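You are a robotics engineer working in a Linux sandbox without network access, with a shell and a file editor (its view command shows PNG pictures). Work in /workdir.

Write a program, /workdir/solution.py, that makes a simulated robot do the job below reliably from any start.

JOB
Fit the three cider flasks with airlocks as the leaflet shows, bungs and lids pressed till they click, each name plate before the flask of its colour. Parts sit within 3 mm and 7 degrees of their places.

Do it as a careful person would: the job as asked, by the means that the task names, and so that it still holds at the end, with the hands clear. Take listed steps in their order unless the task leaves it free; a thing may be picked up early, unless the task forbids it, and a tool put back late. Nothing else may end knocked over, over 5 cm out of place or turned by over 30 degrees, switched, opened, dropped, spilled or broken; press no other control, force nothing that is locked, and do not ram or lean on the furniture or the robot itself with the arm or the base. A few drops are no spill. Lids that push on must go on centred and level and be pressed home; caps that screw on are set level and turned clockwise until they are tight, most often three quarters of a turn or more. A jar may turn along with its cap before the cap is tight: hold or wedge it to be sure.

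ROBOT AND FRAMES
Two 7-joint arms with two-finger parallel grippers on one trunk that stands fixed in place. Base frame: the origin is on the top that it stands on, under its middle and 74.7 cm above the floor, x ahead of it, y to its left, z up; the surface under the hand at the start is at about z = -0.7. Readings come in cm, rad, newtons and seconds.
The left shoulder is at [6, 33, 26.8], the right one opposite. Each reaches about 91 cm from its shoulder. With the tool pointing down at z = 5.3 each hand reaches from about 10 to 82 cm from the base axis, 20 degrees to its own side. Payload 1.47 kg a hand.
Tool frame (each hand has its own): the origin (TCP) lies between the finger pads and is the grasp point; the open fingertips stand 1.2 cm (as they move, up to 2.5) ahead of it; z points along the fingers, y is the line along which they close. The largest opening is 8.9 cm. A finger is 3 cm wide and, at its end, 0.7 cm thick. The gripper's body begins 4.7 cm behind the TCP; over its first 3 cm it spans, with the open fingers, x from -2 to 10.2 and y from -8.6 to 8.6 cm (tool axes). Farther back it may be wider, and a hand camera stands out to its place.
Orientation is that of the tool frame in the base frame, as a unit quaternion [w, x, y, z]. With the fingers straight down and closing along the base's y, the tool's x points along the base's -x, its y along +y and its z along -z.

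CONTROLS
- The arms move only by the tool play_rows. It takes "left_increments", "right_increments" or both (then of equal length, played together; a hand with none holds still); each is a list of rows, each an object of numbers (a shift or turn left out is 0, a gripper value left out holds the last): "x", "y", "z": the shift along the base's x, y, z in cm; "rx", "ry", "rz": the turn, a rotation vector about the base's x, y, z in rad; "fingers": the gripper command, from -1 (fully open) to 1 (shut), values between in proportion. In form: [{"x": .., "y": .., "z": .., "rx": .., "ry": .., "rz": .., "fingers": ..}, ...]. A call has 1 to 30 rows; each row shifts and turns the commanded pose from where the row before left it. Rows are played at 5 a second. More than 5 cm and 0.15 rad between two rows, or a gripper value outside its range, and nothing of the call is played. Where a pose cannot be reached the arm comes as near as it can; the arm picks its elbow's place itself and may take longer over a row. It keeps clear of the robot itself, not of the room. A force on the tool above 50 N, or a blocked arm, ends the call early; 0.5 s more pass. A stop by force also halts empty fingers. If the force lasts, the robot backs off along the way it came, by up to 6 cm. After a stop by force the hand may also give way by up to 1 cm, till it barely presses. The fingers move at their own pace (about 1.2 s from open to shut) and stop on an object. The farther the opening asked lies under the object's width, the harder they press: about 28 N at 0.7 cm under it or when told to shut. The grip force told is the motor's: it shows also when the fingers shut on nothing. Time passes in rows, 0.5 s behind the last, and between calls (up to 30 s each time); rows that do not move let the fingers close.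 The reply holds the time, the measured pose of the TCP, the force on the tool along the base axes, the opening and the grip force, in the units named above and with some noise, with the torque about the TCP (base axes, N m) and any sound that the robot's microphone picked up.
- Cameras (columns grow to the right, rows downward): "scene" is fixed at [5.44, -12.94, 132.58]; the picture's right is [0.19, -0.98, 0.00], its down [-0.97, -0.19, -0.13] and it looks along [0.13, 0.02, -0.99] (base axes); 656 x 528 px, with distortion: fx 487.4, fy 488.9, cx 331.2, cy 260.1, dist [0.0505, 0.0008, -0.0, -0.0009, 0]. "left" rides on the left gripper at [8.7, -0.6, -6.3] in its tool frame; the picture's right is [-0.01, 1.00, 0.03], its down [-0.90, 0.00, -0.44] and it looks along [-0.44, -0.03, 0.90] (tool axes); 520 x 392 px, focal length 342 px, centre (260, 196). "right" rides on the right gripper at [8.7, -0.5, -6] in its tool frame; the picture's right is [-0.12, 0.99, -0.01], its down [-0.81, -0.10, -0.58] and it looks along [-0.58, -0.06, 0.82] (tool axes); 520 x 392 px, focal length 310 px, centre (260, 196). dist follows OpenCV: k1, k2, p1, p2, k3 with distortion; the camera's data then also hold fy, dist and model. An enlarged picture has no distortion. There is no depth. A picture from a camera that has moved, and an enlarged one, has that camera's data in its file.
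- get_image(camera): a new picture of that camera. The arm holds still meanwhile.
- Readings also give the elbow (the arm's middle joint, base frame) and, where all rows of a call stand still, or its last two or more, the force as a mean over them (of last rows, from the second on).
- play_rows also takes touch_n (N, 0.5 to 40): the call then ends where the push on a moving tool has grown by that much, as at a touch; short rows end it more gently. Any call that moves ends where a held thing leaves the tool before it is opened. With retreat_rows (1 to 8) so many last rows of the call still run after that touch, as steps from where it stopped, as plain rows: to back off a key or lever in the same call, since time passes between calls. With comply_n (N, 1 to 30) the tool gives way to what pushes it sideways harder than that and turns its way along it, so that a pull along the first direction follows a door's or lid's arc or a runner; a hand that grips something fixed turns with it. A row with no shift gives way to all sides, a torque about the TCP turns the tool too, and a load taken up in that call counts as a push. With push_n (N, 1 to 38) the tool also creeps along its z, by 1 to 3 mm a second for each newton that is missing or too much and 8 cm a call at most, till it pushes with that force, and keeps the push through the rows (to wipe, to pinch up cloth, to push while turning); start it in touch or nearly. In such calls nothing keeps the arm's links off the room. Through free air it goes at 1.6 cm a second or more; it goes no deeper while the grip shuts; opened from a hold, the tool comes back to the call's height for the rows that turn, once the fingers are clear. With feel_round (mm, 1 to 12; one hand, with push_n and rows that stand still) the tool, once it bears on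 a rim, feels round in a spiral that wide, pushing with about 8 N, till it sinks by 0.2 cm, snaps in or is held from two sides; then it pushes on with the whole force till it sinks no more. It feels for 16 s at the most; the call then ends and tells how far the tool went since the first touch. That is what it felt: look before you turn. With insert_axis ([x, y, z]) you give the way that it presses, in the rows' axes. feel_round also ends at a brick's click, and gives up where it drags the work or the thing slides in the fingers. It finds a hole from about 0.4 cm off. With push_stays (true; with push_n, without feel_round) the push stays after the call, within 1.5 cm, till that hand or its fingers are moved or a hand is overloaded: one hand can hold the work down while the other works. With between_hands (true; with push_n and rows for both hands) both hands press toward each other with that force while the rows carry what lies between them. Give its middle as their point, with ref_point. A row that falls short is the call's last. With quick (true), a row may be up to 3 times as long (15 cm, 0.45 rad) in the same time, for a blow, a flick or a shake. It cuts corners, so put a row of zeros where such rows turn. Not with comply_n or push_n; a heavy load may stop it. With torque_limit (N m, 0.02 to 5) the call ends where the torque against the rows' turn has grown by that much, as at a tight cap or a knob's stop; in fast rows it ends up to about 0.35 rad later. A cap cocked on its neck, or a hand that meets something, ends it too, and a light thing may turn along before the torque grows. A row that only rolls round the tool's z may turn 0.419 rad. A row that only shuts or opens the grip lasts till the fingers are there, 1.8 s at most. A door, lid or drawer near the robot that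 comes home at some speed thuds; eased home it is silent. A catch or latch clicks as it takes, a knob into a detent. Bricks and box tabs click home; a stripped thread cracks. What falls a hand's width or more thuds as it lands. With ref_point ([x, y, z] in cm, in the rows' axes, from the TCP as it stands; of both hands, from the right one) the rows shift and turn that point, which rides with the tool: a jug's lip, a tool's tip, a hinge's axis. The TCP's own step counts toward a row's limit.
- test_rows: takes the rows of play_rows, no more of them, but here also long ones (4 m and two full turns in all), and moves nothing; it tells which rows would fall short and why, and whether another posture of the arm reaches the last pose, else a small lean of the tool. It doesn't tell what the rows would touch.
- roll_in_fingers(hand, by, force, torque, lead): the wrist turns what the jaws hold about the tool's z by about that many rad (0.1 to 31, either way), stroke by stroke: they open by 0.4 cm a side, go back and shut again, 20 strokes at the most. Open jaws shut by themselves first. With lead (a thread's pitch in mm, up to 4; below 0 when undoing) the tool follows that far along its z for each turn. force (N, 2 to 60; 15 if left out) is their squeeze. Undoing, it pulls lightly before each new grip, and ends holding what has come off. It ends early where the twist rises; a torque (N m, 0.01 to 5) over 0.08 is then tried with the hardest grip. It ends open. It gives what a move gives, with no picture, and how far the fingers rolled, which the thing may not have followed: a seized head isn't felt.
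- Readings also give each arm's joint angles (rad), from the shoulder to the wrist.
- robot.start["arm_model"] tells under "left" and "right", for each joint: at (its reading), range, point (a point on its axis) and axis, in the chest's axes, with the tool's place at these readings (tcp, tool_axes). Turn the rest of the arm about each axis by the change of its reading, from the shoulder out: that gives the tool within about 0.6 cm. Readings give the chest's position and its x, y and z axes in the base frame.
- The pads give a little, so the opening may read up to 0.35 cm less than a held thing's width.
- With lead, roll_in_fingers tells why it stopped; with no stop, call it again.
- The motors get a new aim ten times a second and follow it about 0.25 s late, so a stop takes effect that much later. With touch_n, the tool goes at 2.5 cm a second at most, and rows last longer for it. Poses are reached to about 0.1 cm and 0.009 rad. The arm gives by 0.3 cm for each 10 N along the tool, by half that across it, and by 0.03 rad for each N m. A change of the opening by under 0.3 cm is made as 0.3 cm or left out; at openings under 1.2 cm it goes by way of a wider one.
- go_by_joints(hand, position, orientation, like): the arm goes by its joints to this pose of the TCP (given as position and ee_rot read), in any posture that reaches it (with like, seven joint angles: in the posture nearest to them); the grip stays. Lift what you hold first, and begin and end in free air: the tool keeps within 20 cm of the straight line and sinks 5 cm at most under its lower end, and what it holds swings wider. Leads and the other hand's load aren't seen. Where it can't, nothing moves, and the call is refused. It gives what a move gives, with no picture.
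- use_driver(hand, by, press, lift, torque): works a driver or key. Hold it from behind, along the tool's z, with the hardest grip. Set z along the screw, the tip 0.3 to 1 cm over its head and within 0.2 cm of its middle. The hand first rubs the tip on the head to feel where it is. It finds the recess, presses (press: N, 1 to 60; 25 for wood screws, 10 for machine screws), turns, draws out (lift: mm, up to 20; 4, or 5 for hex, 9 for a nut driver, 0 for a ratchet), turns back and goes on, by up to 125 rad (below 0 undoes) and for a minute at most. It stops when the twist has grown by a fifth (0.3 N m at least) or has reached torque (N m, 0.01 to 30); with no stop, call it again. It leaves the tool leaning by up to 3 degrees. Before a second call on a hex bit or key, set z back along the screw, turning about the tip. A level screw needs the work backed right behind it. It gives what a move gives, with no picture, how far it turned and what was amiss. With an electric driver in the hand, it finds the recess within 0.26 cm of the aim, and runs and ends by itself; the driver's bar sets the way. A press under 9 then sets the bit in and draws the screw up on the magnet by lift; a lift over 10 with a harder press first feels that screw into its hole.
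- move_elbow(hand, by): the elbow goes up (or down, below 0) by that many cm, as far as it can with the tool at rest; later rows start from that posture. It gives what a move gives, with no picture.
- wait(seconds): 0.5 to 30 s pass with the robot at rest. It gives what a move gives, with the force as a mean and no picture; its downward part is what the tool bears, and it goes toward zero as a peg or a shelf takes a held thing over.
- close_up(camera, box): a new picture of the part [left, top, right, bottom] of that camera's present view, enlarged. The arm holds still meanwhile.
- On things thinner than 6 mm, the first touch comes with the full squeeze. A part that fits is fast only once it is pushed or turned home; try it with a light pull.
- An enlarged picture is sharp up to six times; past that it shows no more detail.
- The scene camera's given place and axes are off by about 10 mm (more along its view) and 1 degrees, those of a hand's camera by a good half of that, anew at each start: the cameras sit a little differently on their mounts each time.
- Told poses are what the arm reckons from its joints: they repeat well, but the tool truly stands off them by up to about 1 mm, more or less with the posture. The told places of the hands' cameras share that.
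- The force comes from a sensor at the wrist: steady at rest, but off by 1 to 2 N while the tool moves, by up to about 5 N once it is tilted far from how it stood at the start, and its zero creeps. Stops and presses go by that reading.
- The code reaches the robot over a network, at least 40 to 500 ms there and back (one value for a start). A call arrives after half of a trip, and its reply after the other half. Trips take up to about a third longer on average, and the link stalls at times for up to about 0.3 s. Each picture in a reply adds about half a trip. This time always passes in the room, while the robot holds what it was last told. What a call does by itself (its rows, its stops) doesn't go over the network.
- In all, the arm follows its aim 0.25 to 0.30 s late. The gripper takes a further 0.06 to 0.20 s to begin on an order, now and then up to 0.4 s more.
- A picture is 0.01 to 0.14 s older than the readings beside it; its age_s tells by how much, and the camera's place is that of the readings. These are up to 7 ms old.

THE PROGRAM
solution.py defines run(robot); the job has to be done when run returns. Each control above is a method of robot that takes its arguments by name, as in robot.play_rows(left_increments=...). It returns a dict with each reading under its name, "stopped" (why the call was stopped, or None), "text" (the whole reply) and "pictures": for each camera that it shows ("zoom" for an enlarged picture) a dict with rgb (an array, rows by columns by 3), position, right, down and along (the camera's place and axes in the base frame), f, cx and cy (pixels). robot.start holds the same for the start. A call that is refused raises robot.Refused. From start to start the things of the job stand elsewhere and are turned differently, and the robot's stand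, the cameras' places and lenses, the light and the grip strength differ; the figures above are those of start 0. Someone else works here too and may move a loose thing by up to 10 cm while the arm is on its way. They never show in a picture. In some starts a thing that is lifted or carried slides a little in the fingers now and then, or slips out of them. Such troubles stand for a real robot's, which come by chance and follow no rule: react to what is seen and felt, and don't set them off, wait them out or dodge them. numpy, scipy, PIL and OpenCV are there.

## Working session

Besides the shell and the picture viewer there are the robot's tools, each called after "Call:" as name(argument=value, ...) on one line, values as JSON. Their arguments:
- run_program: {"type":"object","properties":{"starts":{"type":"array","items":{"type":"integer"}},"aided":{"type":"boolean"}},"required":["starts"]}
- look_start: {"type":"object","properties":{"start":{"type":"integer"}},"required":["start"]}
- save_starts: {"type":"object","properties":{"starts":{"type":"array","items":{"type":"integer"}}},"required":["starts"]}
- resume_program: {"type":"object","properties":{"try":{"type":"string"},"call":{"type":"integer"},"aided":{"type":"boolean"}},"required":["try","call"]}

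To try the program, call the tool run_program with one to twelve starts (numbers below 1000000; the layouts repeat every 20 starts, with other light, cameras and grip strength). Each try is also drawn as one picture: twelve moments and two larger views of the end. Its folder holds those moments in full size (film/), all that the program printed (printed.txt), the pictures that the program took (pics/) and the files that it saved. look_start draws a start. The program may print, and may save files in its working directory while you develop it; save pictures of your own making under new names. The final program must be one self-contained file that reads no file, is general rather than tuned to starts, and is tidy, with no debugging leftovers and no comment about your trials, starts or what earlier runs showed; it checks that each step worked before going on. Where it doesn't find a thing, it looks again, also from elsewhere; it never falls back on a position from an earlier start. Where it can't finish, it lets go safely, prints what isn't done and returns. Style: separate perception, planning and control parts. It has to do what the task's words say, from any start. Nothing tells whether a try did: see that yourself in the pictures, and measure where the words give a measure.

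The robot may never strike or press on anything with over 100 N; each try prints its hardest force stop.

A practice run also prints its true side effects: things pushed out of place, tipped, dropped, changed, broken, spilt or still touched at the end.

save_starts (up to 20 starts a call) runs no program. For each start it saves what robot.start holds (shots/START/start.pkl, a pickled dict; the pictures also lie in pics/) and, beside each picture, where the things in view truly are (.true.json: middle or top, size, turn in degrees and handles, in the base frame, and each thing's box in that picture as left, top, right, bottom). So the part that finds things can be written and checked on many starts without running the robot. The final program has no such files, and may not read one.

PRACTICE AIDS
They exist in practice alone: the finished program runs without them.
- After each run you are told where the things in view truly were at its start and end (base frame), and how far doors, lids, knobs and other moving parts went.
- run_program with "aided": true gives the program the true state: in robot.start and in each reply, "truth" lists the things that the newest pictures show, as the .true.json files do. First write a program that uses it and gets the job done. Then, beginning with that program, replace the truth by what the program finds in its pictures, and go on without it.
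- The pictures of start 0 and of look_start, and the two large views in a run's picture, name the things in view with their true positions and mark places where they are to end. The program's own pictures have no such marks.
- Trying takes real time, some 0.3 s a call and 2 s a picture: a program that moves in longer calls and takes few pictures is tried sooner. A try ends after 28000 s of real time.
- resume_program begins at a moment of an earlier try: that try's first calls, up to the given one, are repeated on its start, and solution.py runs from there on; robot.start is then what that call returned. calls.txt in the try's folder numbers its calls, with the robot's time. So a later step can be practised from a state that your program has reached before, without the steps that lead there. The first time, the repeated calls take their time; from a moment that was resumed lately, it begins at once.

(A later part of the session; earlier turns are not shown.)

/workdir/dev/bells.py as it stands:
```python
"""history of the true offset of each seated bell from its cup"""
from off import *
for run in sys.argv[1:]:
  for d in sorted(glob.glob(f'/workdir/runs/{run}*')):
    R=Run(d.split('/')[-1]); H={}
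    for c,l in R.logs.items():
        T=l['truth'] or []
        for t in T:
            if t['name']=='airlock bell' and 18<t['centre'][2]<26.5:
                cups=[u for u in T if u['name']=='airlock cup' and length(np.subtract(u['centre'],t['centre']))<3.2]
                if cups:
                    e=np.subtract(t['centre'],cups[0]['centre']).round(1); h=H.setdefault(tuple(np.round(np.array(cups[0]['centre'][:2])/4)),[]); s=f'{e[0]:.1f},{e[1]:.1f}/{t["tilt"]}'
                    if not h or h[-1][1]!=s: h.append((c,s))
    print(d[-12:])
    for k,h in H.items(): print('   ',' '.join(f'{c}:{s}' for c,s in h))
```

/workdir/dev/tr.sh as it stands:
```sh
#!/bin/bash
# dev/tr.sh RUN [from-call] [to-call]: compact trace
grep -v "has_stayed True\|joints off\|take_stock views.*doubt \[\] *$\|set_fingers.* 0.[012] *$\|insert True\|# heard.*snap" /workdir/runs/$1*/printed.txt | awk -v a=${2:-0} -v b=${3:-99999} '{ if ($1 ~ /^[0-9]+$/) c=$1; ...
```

```bash
cd /workdir/dev; python bells.py 046 2>&1 | tail -30; python liddrop.py 046 2>&1 | tail -20; python release.py 046 2>&1 | tail -20
```

```text
/046_start81
    320:0.1,0.0/0 426:0.0,0.0/0
    348:0.0,0.0/0
    383:0.1,-0.1/0
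/046_start92
    326:0.1,0.0/0 421:-0.1,0.0/0
    362:0.0,0.0/0 450:0.1,0.0/0
    388:0.0,0.0/0
/046_start96
    358:0.0,0.0/0 466:-0.1,-0.1/0
    387:0.1,0.0/0
    425:0.0,0.1/0
/046_start97
    380:0.0,0.0/0
    407:0.0,0.0/0
    445:-0.1,0.1/0
t81 414 l s0.92 t +0 w4.44 lid [+0.04 +0.06] 0 fall 0.5 bell [+0.09 -0.05] shift [-0.09 +0.05] 0 end [+0.00 +0.00]
t81 473 l s0.92 t +0 w4.37 lid [-0.07 +0.01] 0 fall 0.5 bell [+0.00 +0.00] shift [+0.00 +0.00] 0 end [+0.00 +0.00]
t81 501 l s0.92 t +0 w4.37 lid [+0.08 +0.00] 0 fall 0.5 bell [+0.10 +0.10] shift [-0.10 -0.00] 0 end [+0.10 +0.10]
t92 409 r s0.94 t +0 w4.41 lid [+0.09 +0.05] 0 fall 0.7 bell [+0.09 +0.05] shift [+0.00 +0.00] 0 end [-0.09 -0.05]
t92 438 r s0.94 t +0 w4.22 lid [-0.01 +0.00] 0 fall 0.7 bell [+0.00 +0.00] shift [+0.00 +0.00] 0 end [+0.05 +0.08]
t92 473 r s0.94 t +0 w4.16 lid [+0.02 -0.02] 0 fall 0.7 bell [+0.00 +0.00] shift [+0.02 -0.10] 0 end [+0.04 -0.20]
t96 452 r s1.00 t-14 w4.18 lid [+0.01 -0.07] 0 fall 0.7 bell [+0.00 +0.00] shift [+0.00 +0.00] 0 end [-0.08 +0.12]
t96 494 l s1.00 t+14 w4.21 lid [-0.09 +0.00] 0 fall 0.6 bell [+0.03 -0.09] shift [+0.00 +0.00] 0 end [+0.03 -0.09]
t96 524 r s1.00 t-14 w4.21 lid [-0.01 -0.03] 0 fall 0.6 bell [-0.07 -0.08] shift [+0.00 +0.00] 0 end [-0.07 -0.08]
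t97 468 l s0.97 t +0 w4.05 lid [+0.01 +0.03] 0 fall 0.7 bell [+0.00 +0.00] shift [+0.00 +0.00] 0 end [+0.00 +0.00]
t97 498 r s0.97 t +0 w4.36 lid [+0.00 +0.00] 0 fall 0.7 bell [+0.00 +0.00] shift [+0.00 +0.00] 0 end [+0.00 +0.00]
t97 528 r s0.97 t-15 w4.19 lid [-0.01 +0.00] 0 fall 0.7 bell [-0.08 -0.12] shift [+0.00 +0.00] 0 end [+0.02 -0.10]
/workdir/dev/release.py:21: RuntimeWarning: Mean of empty slice.
  for lo,hi in((0,.03),(.03,.06),(.06,.09),(.09,1)): m=(M[:,0]>=lo)&(M[:,0]<hi); print(lo,m.sum(),'rms shift %.3f'%np.sqrt((M[m,1]**2).mean()))
numpy/_core/_methods.py:144: RuntimeWarning: invalid value encountered in scalar divide
  ret = ret.dtype.type(ret / rcount)
81/ 414 [+0.04 +0.11 +0.00] [-0.10 +0.00] [ 0  0 -2  0  0  0 -1] fall 0.5
0 11 rms shift 0.043
0.03 0 rms shift nan
0.06 0 rms shift nan
0.09 1 rms shift 0.100
```

```bash
cd /workdir/dev; cat bells.py; cat odd.sh; for r in 81 92 96 97; do echo == $r; grep -n "Setback\|heard.*thud" ../runs/046_start$r/printed.txt; done
```

```text
"""history of the true offset of each seated bell from its cup"""
from off import *
for run in sys.argv[1:]:
  for d in sorted(glob.glob(f'/workdir/runs/{run}*')):
    R=Run(d.split('/')[-1]); H={}
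    for c,l in R.logs.items():
        T=l['truth'] or []
        for t in T:
            if t['name']=='airlock bell' and 18<t['centre'][2]<26.5:
                cups=[u for u in T if u['name']=='airlock cup' and length(np.subtract(u['centre'],t['centre']))<3.2]
                if cups:
                    e=np.subtract(t['centre'],cups[0]['centre']).round(1); h=H.setdefault(tuple(np.round(np.array(cups[0]['centre'][:2])/4)),[]); s=f'{e[0]:.1f},{e[1]:.1f}/{t["tilt"]}'
                    if not h or h[-1][1]!=s: h.append((c,s))
    print(d[-12:])
    for k,h in H.items(): print('   ',' '.join(f'{c}:{s}' for c,s in h))
#!/bin/bash
# dev/odd.sh RUN...: only the unusual lines of traces
for d in "$@"; do for r in /workdir/runs/$d*; do echo "== $(basename $r)"; /workdir/dev/tr.sh $(basename $r) | grep "Setback\|# \|False\|None *$\|Giving\|Not done\|All three\|Error\|take_stock.*\[(" | grep -v "press_home" | cut -c1-130; done; done
== 81
139:Setback: the cup has been moved.
214:  # heard 434 thud
215:Setback: the lid has left the fingers.
== 92
== 96
44:Setback: the green name plate has been moved.
165:Setback: the fingers have not closed on the bell.
176:Setback: the bell has left the fingers.
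== 97
83:Setback: the bung is not home.
166:Setback: the cup has been moved.
```

```bash
cd /workdir; cat src/00_head.py src/10_models.py
```

```text
"""Fits three cider flasks with their name plates and airlocks.

The file has five parts: geometry, models of the things and of the robot, perception,
planning and control. Lengths are in cm, angles in rad, forces in N, and poses are
4 x 4 matrices in the base frame unless said otherwise.
"""
import itertools
from contextlib import suppress
from dataclasses import dataclass, field, replace
from functools import cache, cached_property

import cv2
import numpy as np
from scipy.spatial.transform import Rotation

# ======================================================================================
# Geometry
# ======================================================================================

X, Y, Z = np.eye(3)
inverse = np.linalg.inv


def length(vectors):
    return np.sqrt(np.einsum("...i,...i", vectors, vectors))


def unit(vectors):
    return vectors / np.maximum(length(vectors), 1e-9)[..., None]


def wrapped(angles):
    return (angles + np.pi) % (2 * np.pi) - np.pi


def full_circle(count):
    return np.arange(count) * 2 * np.pi / count


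def level_direction(angles):
    return np.stack([np.cos(angles), np.sin(angles), np.zeros_like(angles)], axis=-1)


def shifted(offset):
    """The translation by an offset, or by each of many."""
    offset = np.asarray(offset, float)
    pose = np.tile(np.eye(4), offset.shape[:-1] + (1, 1))
    pose[..., :3, 3] = offset
    return pose


def turned(axis, angle=1.0):
    """The rotation about an axis by an angle, or by each of many."""
    vector = np.asarray(axis, float) * np.asarray(angle, float)[..., None]
    pose = np.tile(np.eye(4), vector.shape[:-1] + (1, 1))
    if vector.size:
        matrices = Rotation.from_rotvec(vector.reshape(-1, 3)).as_matrix()
        pose[..., :3, :3] = matrices.reshape(vector.shape + (3,))
    return pose


def from_axes(axes, position):
    """The pose whose x, y and z axes are given."""
    return shifted(position) @ turned(Rotation.from_matrix(np.transpose(axes)).as_rotvec())


def carried(pose, points):
    """Points given in the frame of a pose, or of each of many, seen from outside it."""
    points = np.asarray(points, float)
    offset = pose[..., :3, 3] if points.ndim == 1 else pose[..., None, :3, 3]
    return points @ np.swapaxes(pose[..., :3, :3], -1, -2) + offset


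def difference(start, goal):
    """The shift and the rotation vector that lead from one pose to another."""
    turn = Rotation.from_matrix(goal[:3, :3] @ start[:3, :3].T).as_rotvec()
    return goal[:3, 3] - start[:3, 3], turn


def nudged(pose, shift, turn):
    """A pose shifted, and turned about its own origin."""
    origin = pose[:3, 3]
    return shifted(origin + shift) @ turned(turn) @ shifted(-origin) @ pose


def at_level(pose, level):
    """A pose raised or lowered to a height."""
    return shifted((level - pose[2, 3]) * Z) @ pose


def straight_line(start, goal, stride, swing=0.1):
    """Evenly spaced poses from just after start up to goal."""
    shift, turn = difference(start, goal)
    count = int(np.ceil(max(length(shift) / stride, length(turn) / swing, 1e-6)))
    shares = np.arange(1, count + 1)[:, None] / count
    return list(nudged(start, shares * shift, shares * turn))


# ======================================================================================
# Models: the things of the job, at their nominal size
# ======================================================================================


def line(start, end, spacing=1.0):
    """Samples of a straight edge, each a point and a tangent."""
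    start, end = np.asarray(start, float), np.asarray(end, float)
    count = int(np.clip(round(length(end - start) / spacing), 1, 24))
    points = start + (np.arange(count)[:, None] + 0.5) / count * (end - start)
    return np.hstack([points, np.tile(unit(end - start), (count, 1))])


def circle(diameter, z, x=0.0, y=0.0, spacing=0.4):
    angles = full_circle(int(np.clip(round(np.pi * diameter / spacing), 8, 36)))
    points = level_direction(angles) * diameter / 2 + (x, y, z)
    return np.hstack([points, level_direction(angles + np.pi / 2)])


def rectangle(xs, ys, z, spacing=1.0):
    corners = [(xs[i], ys[j], z) for i, j in ((0, 0), (1, 0), (1, 1), (0, 1), (0, 0))]
    return np.vstack([line(a, b, spacing) for a, b in zip(corners, corners[1:])])


def carried_edges(pose, edges):
    return np.hstack([carried(pose, edges[:, :3]), edges[:, 3:] @ pose[:3, :3].T])


def covered_aside(body, eye, edges, gaps):
    """For each gap and edge, whether the eye sees the body at that distance on both sides of the edge."""
    rays = edges[:, :3] - eye
    aside = np.multiply.outer(np.outer(gaps, (-1, 1)), unit(np.cross(edges[:, 3:], rays)))
    probes = eye + 5 * (rays + aside).reshape(-1, 3)
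    return body.hides(eye, probes, 0.0).reshape(len(gaps), 2, -1).all(axis=1)


@dataclass(eq=False)
class Solid:
    """A box, or a drum along its own z; its outline is sampled if it has a spacing."""

    frame: np.ndarray
    half: np.ndarray
    is_round: bool
    spacing: float

    @cached_property
    def inward(self):
        return inverse(self.frame)

    @cached_property
    def corners(self):
        if self.is_round:
            ring = level_direction(full_circle(16))
            signs = np.vstack([ring - Z, ring + Z])
        else:
            signs = np.array(list(itertools.product((-1, 1), repeat=3)))
        return carried(self.frame, signs * self.half)

    @cached_property
    def creases(self):
        x, y, z = self.half
        if self.is_round:
            return [circle(2 * x, level, spacing=self.spacing) for level in (-z, z)]
        faces = [rectangle((-x, x), (-y, y), level, self.spacing) for level in (-z, z)]
        return faces + [line((a, b, -z), (a, b, z), self.spacing) for a in (-x, x) for b in (-y, y)]

    def outline(self, eye):
        """The creases, and for a drum the two flanks, that bound the solid as an eye sees it."""
        edges = list(self.creases)
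        if self.is_round:
            x, y, _ = carried(self.inward, eye)
            radius, _, z = self.half
            aside = np.arccos(radius / max(np.hypot(x, y), radius))
            for foot in radius * level_direction(np.arctan2(y, x) + np.array([-aside, aside])):
                edges.append(line(foot - z * Z, foot + z * Z, self.spacing))
        edges = carried_edges(self.frame, np.vstack(edges))
        return edges[~covered_aside(self, eye, edges, [0.005])[0]]

    def distance(self, points):
        local = carried(self.inward, points)
        beyond = np.abs(local) - self.half
        if self.is_round:
            beyond = beyond[:, 1:]
            beyond[:, 0] = length(local[:, :2]) - self.half[0]
        return length(np.maximum(beyond, 0)) + np.minimum(beyond.max(axis=1), 0)

    def hides(self, eye, points, grown):
        """Whether the solid, grown by a margin, lies between an eye and each point."""
        eye = carried(self.inward, eye)
        rays = carried(self.inward, points) - eye + 1e-9
        half = self.half + grown
        first, second = (-half - eye) / rays, (half - eye) / rays
        enter, leave = np.minimum(first, second), np.maximum(first, second)
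        if self.is_round:
            square = length(rays[:, :2]) ** 2
            nearest = -(rays[:, :2] @ eye[:2]) / square
            chord = nearest ** 2 - (eye[:2] @ eye[:2] - half[0] ** 2) / square
            chord = np.sign(chord) * np.sqrt(np.abs(chord))
            enter[:, 0], leave[:, 0] = nearest - chord, nearest + chord
        return np.maximum(enter.max(axis=1), 0) < np.minimum(leave.min(axis=1), 1)


def box(xs, ys, zs, spacing=0.0, frame=np.eye(4)):
    limits = np.array([xs, ys, zs], float)
    return Solid(frame @ shifted(limits.mean(axis=1)), np.ptp(limits, axis=1) / 2, False, spacing)


def drum(diameter, zs, x=0.0, y=0.0, spacing=0.0):
    half = np.array([diameter, diameter, zs[1] - zs[0]]) / 2
    return Solid(shifted((x, y, np.mean(zs))), half, True, spacing)


def around(middle, size):
    return middle - size / 2, middle + size / 2


@dataclass(eq=False)
class Shape:
    """A union of solids with marks, which are further edges on its surface."""

    name: str
    solids: list
    marks: list = field(default_factory=list)

    @cached_property
    def corners(self):
        return np.vstack([solid.corners for solid in self.solids])

    @cached_property
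    def middle(self):
        return (self.corners.min(axis=0) + self.corners.max(axis=0)) / 2

    @cached_property
    def radius(self):
        return length(self.corners - self.middle).max()

    def carried(self, frame):
        """The shape moved, or stretched, by a matrix."""
        return Shape(self.name, [replace(solid, frame=frame @ solid.frame) for solid in self.solids],
                     [carried_edges(frame, mark) for mark in self.marks])

    def hides(self, eye, points, grown):
        return np.any([solid.hides(eye, points, grown) for solid in self.solids], axis=0)

    def edges(self, eye, gap):
        """The outlines and marks that an eye sees, but for those that run less than a gap inside the silhouette."""
        edges = np.vstack([solid.outline(eye) for solid in self.solids if solid.spacing] + self.marks)
        edges = edges[~self.hides(eye, edges[:, :3], -0.01)]
        inside, well_inside = covered_aside(self, eye, edges, [0.005, gap])
        return edges[~inside | well_inside]


@dataclass(eq=False)
class Thing:
    """A shape at a pose and a size."""

    shape: Shape
    pose: np.ndarray
    scale: float = 1.0

    @property
    def middle(self):
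        return self.to_world(self.shape.middle)

    @property
    def radius(self):
        return self.shape.radius * self.scale

    @property
    def corners(self):
        return self.to_world(self.shape.corners)

    def to_world(self, points):
        return carried(self.pose, np.multiply(points, self.scale))

    def to_local(self, points):
        return (points - self.pose[:3, 3]) @ self.pose[:3, :3] / self.scale

    def distance(self, points):
        local = self.to_local(points)
        return self.scale * np.min([solid.distance(local) for solid in self.shape.solids], axis=0)

    def hides(self, eye, points, grown=0.0):
        return self.shape.hides(self.to_local(eye), self.to_local(points), grown)

    def edges(self, eye, gap=0.3):
        edges = self.shape.edges(self.to_local(eye), gap)
        return self.to_world(edges[:, :3]), edges[:, 3:] @ self.pose[:3, :3].T


# The rack's origin is on the table under its middle; y points to its back.
FLASK_XS = (-12.5, 0.0, 12.5)
FLASK_Y = 2.85
FLASK_WIDTH = 10.2
SLOT_Y = -6.98
BOARD_TOP = 1.6
YOKE_TOP = 15.1
NECK_TOP = 17.7
LABEL_HEIGHT = 5.0

RACK = Shape(
    "rack",
    [box(around(0, 40.0), around(0, 17.5), (0, BOARD_TOP), 1.2),
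     box(around(0, 40.0), around(FLASK_Y, 6.0), (14.25, YOKE_TOP), 1.0)]
    + [drum(1.3, (BOARD_TOP, 15.6), x, FLASK_Y) for x in (-19.0, 19.0)]
    + [drum(width, zs, x, FLASK_Y) for x in FLASK_XS for width, zs in (
        (FLASK_WIDTH, (BOARD_TOP, 10.0)), (9.2, (10.0, 11.5)), (7.2, (11.5, 13.0)), (4.3, (13.0, NECK_TOP)))]
    + [box(around(x, 2.3), around(y, 2.3), (0, 0.3)) for x in (-21.15, 21.15) for y in (-2.75, 4.15)],
    [rectangle(around(x, 4.9), around(SLOT_Y, 0.9), BOARD_TOP, 0.4) for x in FLASK_XS]
    + [circle(4.3, NECK_TOP, x, FLASK_Y, 1.0) for x in FLASK_XS])

BLOCK_SLOTS = (-7.8, 0.0, 7.8)
BLOCK_FLOOR = 0.6
BLOCK = Shape("slotted block", [box(around(0, 21.88), around(0, 5.2), (0, 1.62), 1.0)])
REST = Shape("airlock rest", [box(around(0, 18.87), around(0, 5.63), (0, 2.8), 1.0)],
             [circle(1.2, 2.8, x) for x in (-6.6, 0.0, 6.6)])
LEAFLET = Shape("leaflet", [box(around(0, 43.0), (0, 0.2), (0, 31.1), 2.0, turned(X, -0.507)),
                            box(around(0, 40.0), (8.0, 19.7), (0, 13.0)),
                            box(around(0, 40.0), (14.0, 17.0), (0, 24.0))])

# The rack is screwed to a bench that stands against a wall; both have their origin under the rack's middle.
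BENCH = Shape("bench", [box(around(0, 140.0), (-38.2, 49.8), (-0.1, 0), 3.0)])
WALL = Shape("wall", [box(around(0, 600), (48.8, 150), (-100, 200))])


@dataclass
class Grip:
    """A place where the fingers can hold a part."""

    width: float
    low: float  # how near to the part's foot the fingers reach
    cost: float = 0.0
    spin: float = 0.0  # from the part's y to the line along which they close
    aside: float = 0.0  # how far they stop short of its middle


@dataclass(eq=False, kw_only=True)
class Kind(Shape):
    """A kind of part. Its origin is in the middle of its foot."""

    tint: tuple  # redness, yellowness and brightness against the table, as logarithms of ratios
    tint_spread: tuple
    seat: tuple  # y and z of its place in the rack
    depth: float  # how far it goes into, or over, what takes it
    grips: list
    squeeze: float  # how far the fingers are told to close beyond its width
    press: float  # the force with which it is pressed home
    tilts: tuple  # at which it can lie once it has fallen over, in degrees; it is laid down at the first
    is_round: bool = True
    clicks: bool = False
    let_go: float = 0.0  # how far above its place the fingers leave it

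    @cached_property
    def height(self):
        """The height of its broad part."""
        return self.corners[length(self.corners[:, :2]) > 1, 2].max()


PLATES = [Kind(f"{colour} name plate",
               [box(around(0, 4.81), around(0, 0.83), (0.27, 4.6), 0.3),
                box(around(0, 4.47), around(0, 0.5), (0, 0.27), 0.3)],
               tint=tint, tint_spread=(0.17, 0.2, 0.6), seat=(SLOT_Y, 0.5), depth=1.1,
               grips=[Grip(0.8, 2.4), Grip(0.8, 2.4, 0.15, aside=1.4), Grip(4.81, 2.9, 0.2, spin=np.pi / 2)],
               squeeze=1.2, press=8, tilts=(90,), is_round=False)
          for colour, tint in (("red", (0.9, 0.17, -0.3)), ("yellow", (0.18, 0.95, 0.0)),
                               ("green", (-0.38, 0.48, -0.3)))]
NAME_HEIGHT = 2.85  # a plate bears its name on both faces
BUNG = Kind("bung",
            [drum(4.1, (1.46, 2.9), spacing=0.35), drum(3.82, (2.9, 3.03), spacing=0.35),
             drum(2.93, (0.55, 1.46), spacing=0.35), drum(2.7, (0, 0.55), spacing=0.35)],
            [circle(1.42, 3.03), circle(1.42, 0.0), circle(3.82, 3.03, spacing=0.7)],
            tint=(0.73, 0.5, -0.2), tint_spread=(0.17, 0.2, 0.6),
            seat=(FLASK_Y, 16.26), depth=1.45, grips=[Grip(4.05, 1.85)],
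            squeeze=1.5, press=40, tilts=(90, 65, 180), clicks=True)
CUP = Kind("cup",
           [drum(4.2, (2.86, 7.42), spacing=0.35), drum(0.92, (0, 2.86), spacing=0.35), drum(1.0, (7.42, 7.84))],
           [circle(3.69, 7.42), circle(0.67, 7.84)],
           tint=(0.01, 0.06, -0.3), tint_spread=(0.07, 0.09, 1.1),
           seat=(FLASK_Y, 16.66), depth=2.6, grips=[Grip(4.15, 4.3), Grip(4.15, 5.8, 0.6)],
           squeeze=0.8, press=12, tilts=(90, 164))
BELL = Kind("bell", [drum(2.485, (0, 3.39), spacing=0.25), drum(2.18, (3.39, 3.6))],
            [circle(1.9, 0.0), circle(2.18, 3.6, spacing=0.2)],
            tint=(-0.38, -0.43, -0.3), tint_spread=(0.17, 0.2, 0.6),
            seat=(FLASK_Y, 21.16), depth=3.3, grips=[Grip(2.47, 2.5), Grip(2.47, 3.15, 0.25)],
            squeeze=0.7, press=0, tilts=(90, 180), let_go=0.7)
# A lid is let go before it bears on the cup: a held one jolts the cup, and the bell in it then slides aside.
LID = Kind("lid",
           [drum(4.84, (0, 1.24), spacing=0.4), drum(3.97, (1.24, 2.34), spacing=0.4), drum(3.67, (2.34, 2.49))],
           [circle(4.4, 0.0), circle(3.67, 2.49)],
           tint=(0.07, 0.08, -1.1), tint_spread=(0.09, 0.11, 0.4),
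           seat=(FLASK_Y, 23.28), depth=0.8, grips=[Grip(4.3, 1.4), Grip(4.9, 0.3, 0.5)],
           squeeze=1.5, press=40, tilts=(107, 180), clicks=True, let_go=0.7)
AIRLOCK = [BUNG, CUP, BELL, LID]
KINDS = PLATES + AIRLOCK
FURNITURE = [LEAFLET, BLOCK, REST]
```

```bash
cd /workdir; cat src/15_robot.py
```

```text
# ======================================================================================
# Models: the robot
# ======================================================================================

FULL_OPENING = 8.88
PAD_WIDTH = 3.1
PAD_GIVE = 0.19  # how much less than the width of a held part the opening reads
EDGE_ON_WIDTH = 1.5  # of a held part that is thinner than this, the camera sees only an edge


def beads(start, end, radius, count):
    """A row of spheres, each a centre and a radius."""
    return np.column_stack([np.linspace(start, end, count), np.full(count, radius)])


# The links of the right arm, pointing straight up, from its shoulder; each with the joint before it.
# The left arm is its mirror image.
LINKS = (
    (0, beads((0, 0, -8), (0, 0, -4), 5.2, 2)),
    (0, beads((0, 0, 0), (0, 0, 0), 6.2, 1)),
    (0, beads((0, 3.5, -3.5), (0, 3.5, -3.5), 5.0, 1)),
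    (1, beads((0, 6.5, 0), (0, 7.5, 9), 5.0, 3)),
    (1, beads((0, 4.5, 12), (0, 0, 18), 5.0, 3)),
    (2, beads((0.5, 0, 23), (5.25, 1, 29.3), 4.9, 3)),
    (3, beads((5.25, -3, 29.3), (5.25, -7, 29.3), 4.9, 2)),
    (3, beads((1, -7, 32), (-2.5, -2, 41), 4.9, 3)),
    (4, beads((-2.5, 0, 45), (-2.5, 0, 49), 4.5, 2)),
    (4, beads((-2.5, -4, 54), (-2.5, -6, 63.5), 4.0, 3)),
    (5, beads((-2.5, -2, 63.5), (-2.5, 1, 63.5), 4.4, 2)),
    (5, beads((-10.1, 0, 62), (-10.1, 0, 71), 4.4, 4)),
)
MAST = np.vstack([beads((-2, 0, 14), (-14, 0, 72), 3.0, 16), beads((-14, 0, 80), (-14, 0, 80), 8.5, 1)])
MAST_FOOT = Shape("foot of the mast", [drum(11.2, (-1, 4.0)), drum(9.0, (4.0, 9.0)),
                                       box((-16.0, 7.5), around(0, 5.6), (8.2, 11.4))])
ARM_FOOT = Shape("foot of an arm", [box((-9.6, 8.3), around(0, 13.4), (-1, 0)), drum(12.6, (0, 1.6)),
                                    drum(9.8, (1.6, 17.0)), box((-11.0, 0), around(0, 5.0), (0, 8.0))])
# The robot lets no hand come nearer to the foot of an arm than this.
ARM_GUARD = Shape("guard", [drum(13.5, (-1, 10.5), x=1.9), drum(14.8, (-1, 19.0))])


def finger_swing(opening):
    """The angle of the parallel links that carry a finger."""
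    return np.arcsin((opening / 2 - 0.9) / 5.5)


def fingertip(opening):
    """How far the fingertips stand ahead of the TCP."""
    return 5.5 * np.cos(finger_swing(opening)) - 3.0


def finger_shape(opening):
    """The two fingers in the tool frame."""
    half, tip = opening / 2, fingertip(opening)
    solids = []
    for side in (-1, 1):
        solids.append(box(around(0, PAD_WIDTH), (side * half, side * (half + 0.7)), (tip - 4.6, tip)))
        solids.append(box(around(0, 1.8), (side * (half + 0.1), side * (half + 1.35)), (tip - 5.4, tip - 0.9)))
    return Shape("fingers", solids)


def hand_spheres(opening, mount):
    """Spheres that cover the gripper and its camera, in the tool frame."""
    half, tip, swing = opening / 2, fingertip(opening), finger_swing(opening) + 0.5
    knuckle = np.array([0, 3.5 + 4.7 * np.sin(swing), 4.7 * np.cos(swing) - 9.1])
    side = np.vstack(
        [beads((x, half + 0.35, tip - 0.35), (x, half + 0.35, tip - 4.2), 0.37, 5) for x in (-1.2, 1.2)]
        + [beads((0, half + 0.35, tip - 0.35), (0, half + 0.35, tip - 0.35), 0.37, 1),
           beads((0, half + 0.7, tip - 1.5), (0, half + 0.7, tip - 3.5), 0.7, 3),
           beads((0, half + 1.1, tip - 4.6), (0, half + 2.6, tip - 6.1), 0.9, 2),
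           beads(knuckle, (0, 3.5, -9.1), 0.8, 4),
           beads((0, 2.6, -7.2), (0, 2.6, -9.5), 2.6, 2)])
    lens = carried(mount, (0, 0, -2.3))
    return np.vstack([side, side * (1, -1, 1, 1),
                      beads((0, 0, -7.0), (0, 0, -7.0), 2.5, 1),
                      beads((0, 0, -11.5), (0, 0, -17), 4.2, 3),
                      beads((-3.7, 0, -9.5), (-3.7, 0, -10.3), 2.1, 2),
                      beads(lens, lens, 2.5, 1),
                      beads((4.5, 0, -11.7), (7.5, 0, -9.8), 0.9, 3)])


def carried_spheres(pose, spheres):
    centres = carried(pose, spheres[:, :3])
    return np.concatenate([centres, np.broadcast_to(spheres[:, 3:], centres.shape[:-1] + (1,))], axis=-1)


def camera_pose(picture):
    return from_axes([picture["right"], picture["down"], picture["along"]], picture["position"])


class Arm:
    """The kinematics of an arm, its camera's mount and its latest readings."""

    def __init__(self, side, start):
        self.side = side
        self.read(start)
        model, chest = start["arm_model"][side], np.array(start["chest position"])
        self.lowest, self.highest = np.transpose(model["range"])
        undone, axes, pivots = np.eye(4), [], []
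        for point, axis, angle in zip(model["point"], model["axis"], model["at"]):
            pivots.append(carried(undone, chest + point))
            axes.append(unit(undone[:3, :3] @ axis))
            undone = shifted(pivots[-1]) @ turned(axes[-1], -angle) @ shifted(-pivots[-1]) @ undone
        self.axes, self.pivots, self.shoulder = np.array(axes), np.array(pivots), pivots[0]
        self.senses = np.sign(self.axes.sum(axis=1))
        self.upright_tool = undone @ from_axes(model["tool_axes"], chest + model["tcp"])
        self.twists = np.zeros((7, 4, 4))
        self.twists[:, :3, :3] = np.cross(np.eye(3), self.axes[:, None])
        self.twists[:, :3, 3] = np.cross(self.pivots, self.axes)
        self.mount = inverse(self.tool) @ camera_pose(start["pictures"][side])
        self.mount_error = np.eye(4)
        self.parking = self.posture
        self.shunned = []  # postures in which a step has lately failed
        self.trail = []  # the postures from which it has set out on long moves
        self.way_back = []  # the tool poses by which it has come down from cruise level
        self.load = None  # the part in its fingers, in the tool frame

    def read(self, reply):
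        w, x, y, z = reply[f"{self.side}_ee_rot"]
        turn = Rotation.from_quat([x, y, z, w]).as_rotvec()
        self.tool = shifted(reply[f"{self.side}_position"]) @ turned(turn)
        self.posture = np.array(reply[f"{self.side}_joint angles"])
        self.opening = float(np.clip(reply[f"{self.side}_gripper_width"], 0, FULL_OPENING))
        self.is_gripping = reply[f"{self.side}_gripper_force"] > 4 and self.opening > 0.3

    @property
    def heading(self):
        """How far inward the hand stands from straight ahead of the shoulder, in degrees."""
        x, y, _ = self.tool[:3, 3] - self.shoulder
        return np.degrees(np.arctan2(y, x)) * self.senses[0]

    def frames(self, postures):
        """How each link is displaced from where it is when the arm points straight up."""
        angles = np.asarray(postures)[..., None, None]
        frames = np.eye(4) + np.sin(angles) * self.twists + (1 - np.cos(angles)) * (self.twists @ self.twists)
        for joint in range(1, 7):
            frames[..., joint, :, :] = frames[..., joint - 1, :, :] @ frames[..., joint, :, :]
        return frames

    def tool_at(self, postures):
        return self.frames(postures)[..., 6, :, :] @ self.upright_tool

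    def link_spheres(self, postures):
        frames = self.frames(postures) @ shifted(self.shoulder)
        mirror = (1, self.senses[0], 1, 1)
        return np.concatenate([carried_spheres(frames[..., joint, :, :], row * mirror) for joint, row in LINKS], -2)

    def spheres(self, posture):
        hand = carried_spheres(self.tool_at(posture), hand_spheres(self.opening, self.mount))
        return np.vstack([self.link_spheres(posture), hand])

    def slack(self, postures):
        """How far the joint nearest to the end of its range is from it."""
        return np.minimum(postures - self.lowest, self.highest - postures).min(axis=-1)

    def follow(self, posture, poses):
        """The postures of least joint motion along tool poses, or None if one is out of reach."""
        postures = []
        for pose in poses:
            for _ in range(8):
                frames = self.frames(posture)
                tool = frames[6] @ self.upright_tool
                shift, turn = difference(tool, pose)
                error = np.concatenate([shift / 30, turn])
                if length(error) < 2e-3:
                    break
                axes = np.einsum("jab,jb->ja", frames[:, :3, :3], self.axes)
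                pivots = np.einsum("jab,jb->ja", frames[:, :3, :3], self.pivots) + frames[:, :3, 3]
                rates = np.hstack([np.cross(axes, tool[:3, 3] - pivots) / 30, axes])
                step = rates @ np.linalg.solve(rates.T @ rates + 1e-3 * np.eye(6), error)
                posture = posture + step / max(1.0, np.abs(step).max() / 0.15)
            else:
                return None
            postures.append(posture)
        return np.array(postures)

    def solve(self, poses, swivels=24):
        """Postures that reach tool poses, each with the index of its pose.

        The last joint is sampled; the other six then follow in closed form.
        """
        upper, fore = self.pivots[3] - self.shoulder, self.pivots[4] - self.pivots[3]
        hands = np.asarray(poses) @ inverse(self.upright_tool)
        x, y, _ = (carried(inverse(hands), self.shoulder) - self.pivots[6]).T
        index, swivel, wrist_side, shoulder_side = (
            grid.ravel() for grid in np.meshgrid(np.arange(len(hands)), full_circle(swivels), (-1, 1), (-1, 1)))
        q7 = swivel - np.arctan2(y, x)[index]
        wrists = hands[index] @ shifted(self.pivots[6]) @ turned(Z, -q7) @ shifted(-self.pivots[6])
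        span = carried(wrists, self.pivots[4]) - self.shoulder
        bend = (length(span) ** 2 - upper @ upper - fore @ fore) / (2 * length(upper) * length(fore))
        q4 = np.arctan2(upper[0], upper[2]) - np.arctan2(fore[0], fore[2]) + np.arccos(np.clip(bend, -1, 1))
        in_forearm = carried(turned(Y, -q4), upper) + fore
        x, y, z = np.einsum("nba,nb->an", wrists[:, :3, :3], span)
        lean = in_forearm[:, 2] / np.hypot(x, z)
        q6 = wrist_side * np.arccos(np.clip(lean, -1, 1)) - np.arctan2(x, z)
        q5 = np.arctan2(0, in_forearm[:, 0]) - np.arctan2(y, x * np.cos(q6) + z * np.sin(q6))
        rest = wrists @ turned(Y, -q6) @ turned(Z, -q5) @ turned(Y, -q4)
        q1 = np.arctan2(shoulder_side * rest[:, 1, 2], shoulder_side * rest[:, 0, 2])
        q2 = shoulder_side * np.arccos(np.clip(rest[:, 2, 2], -1, 1))
        q3 = np.arctan2(shoulder_side * rest[:, 2, 1], -shoulder_side * rest[:, 2, 0])
        postures = wrapped(np.column_stack([q1, q2, q3, q4, q5, q6, q7]) * self.senses)
        valid = (np.abs(bend) < 1) & (np.abs(lean) < 1) & (self.slack(postures) > 0)
        return postures[valid], index[valid]
```

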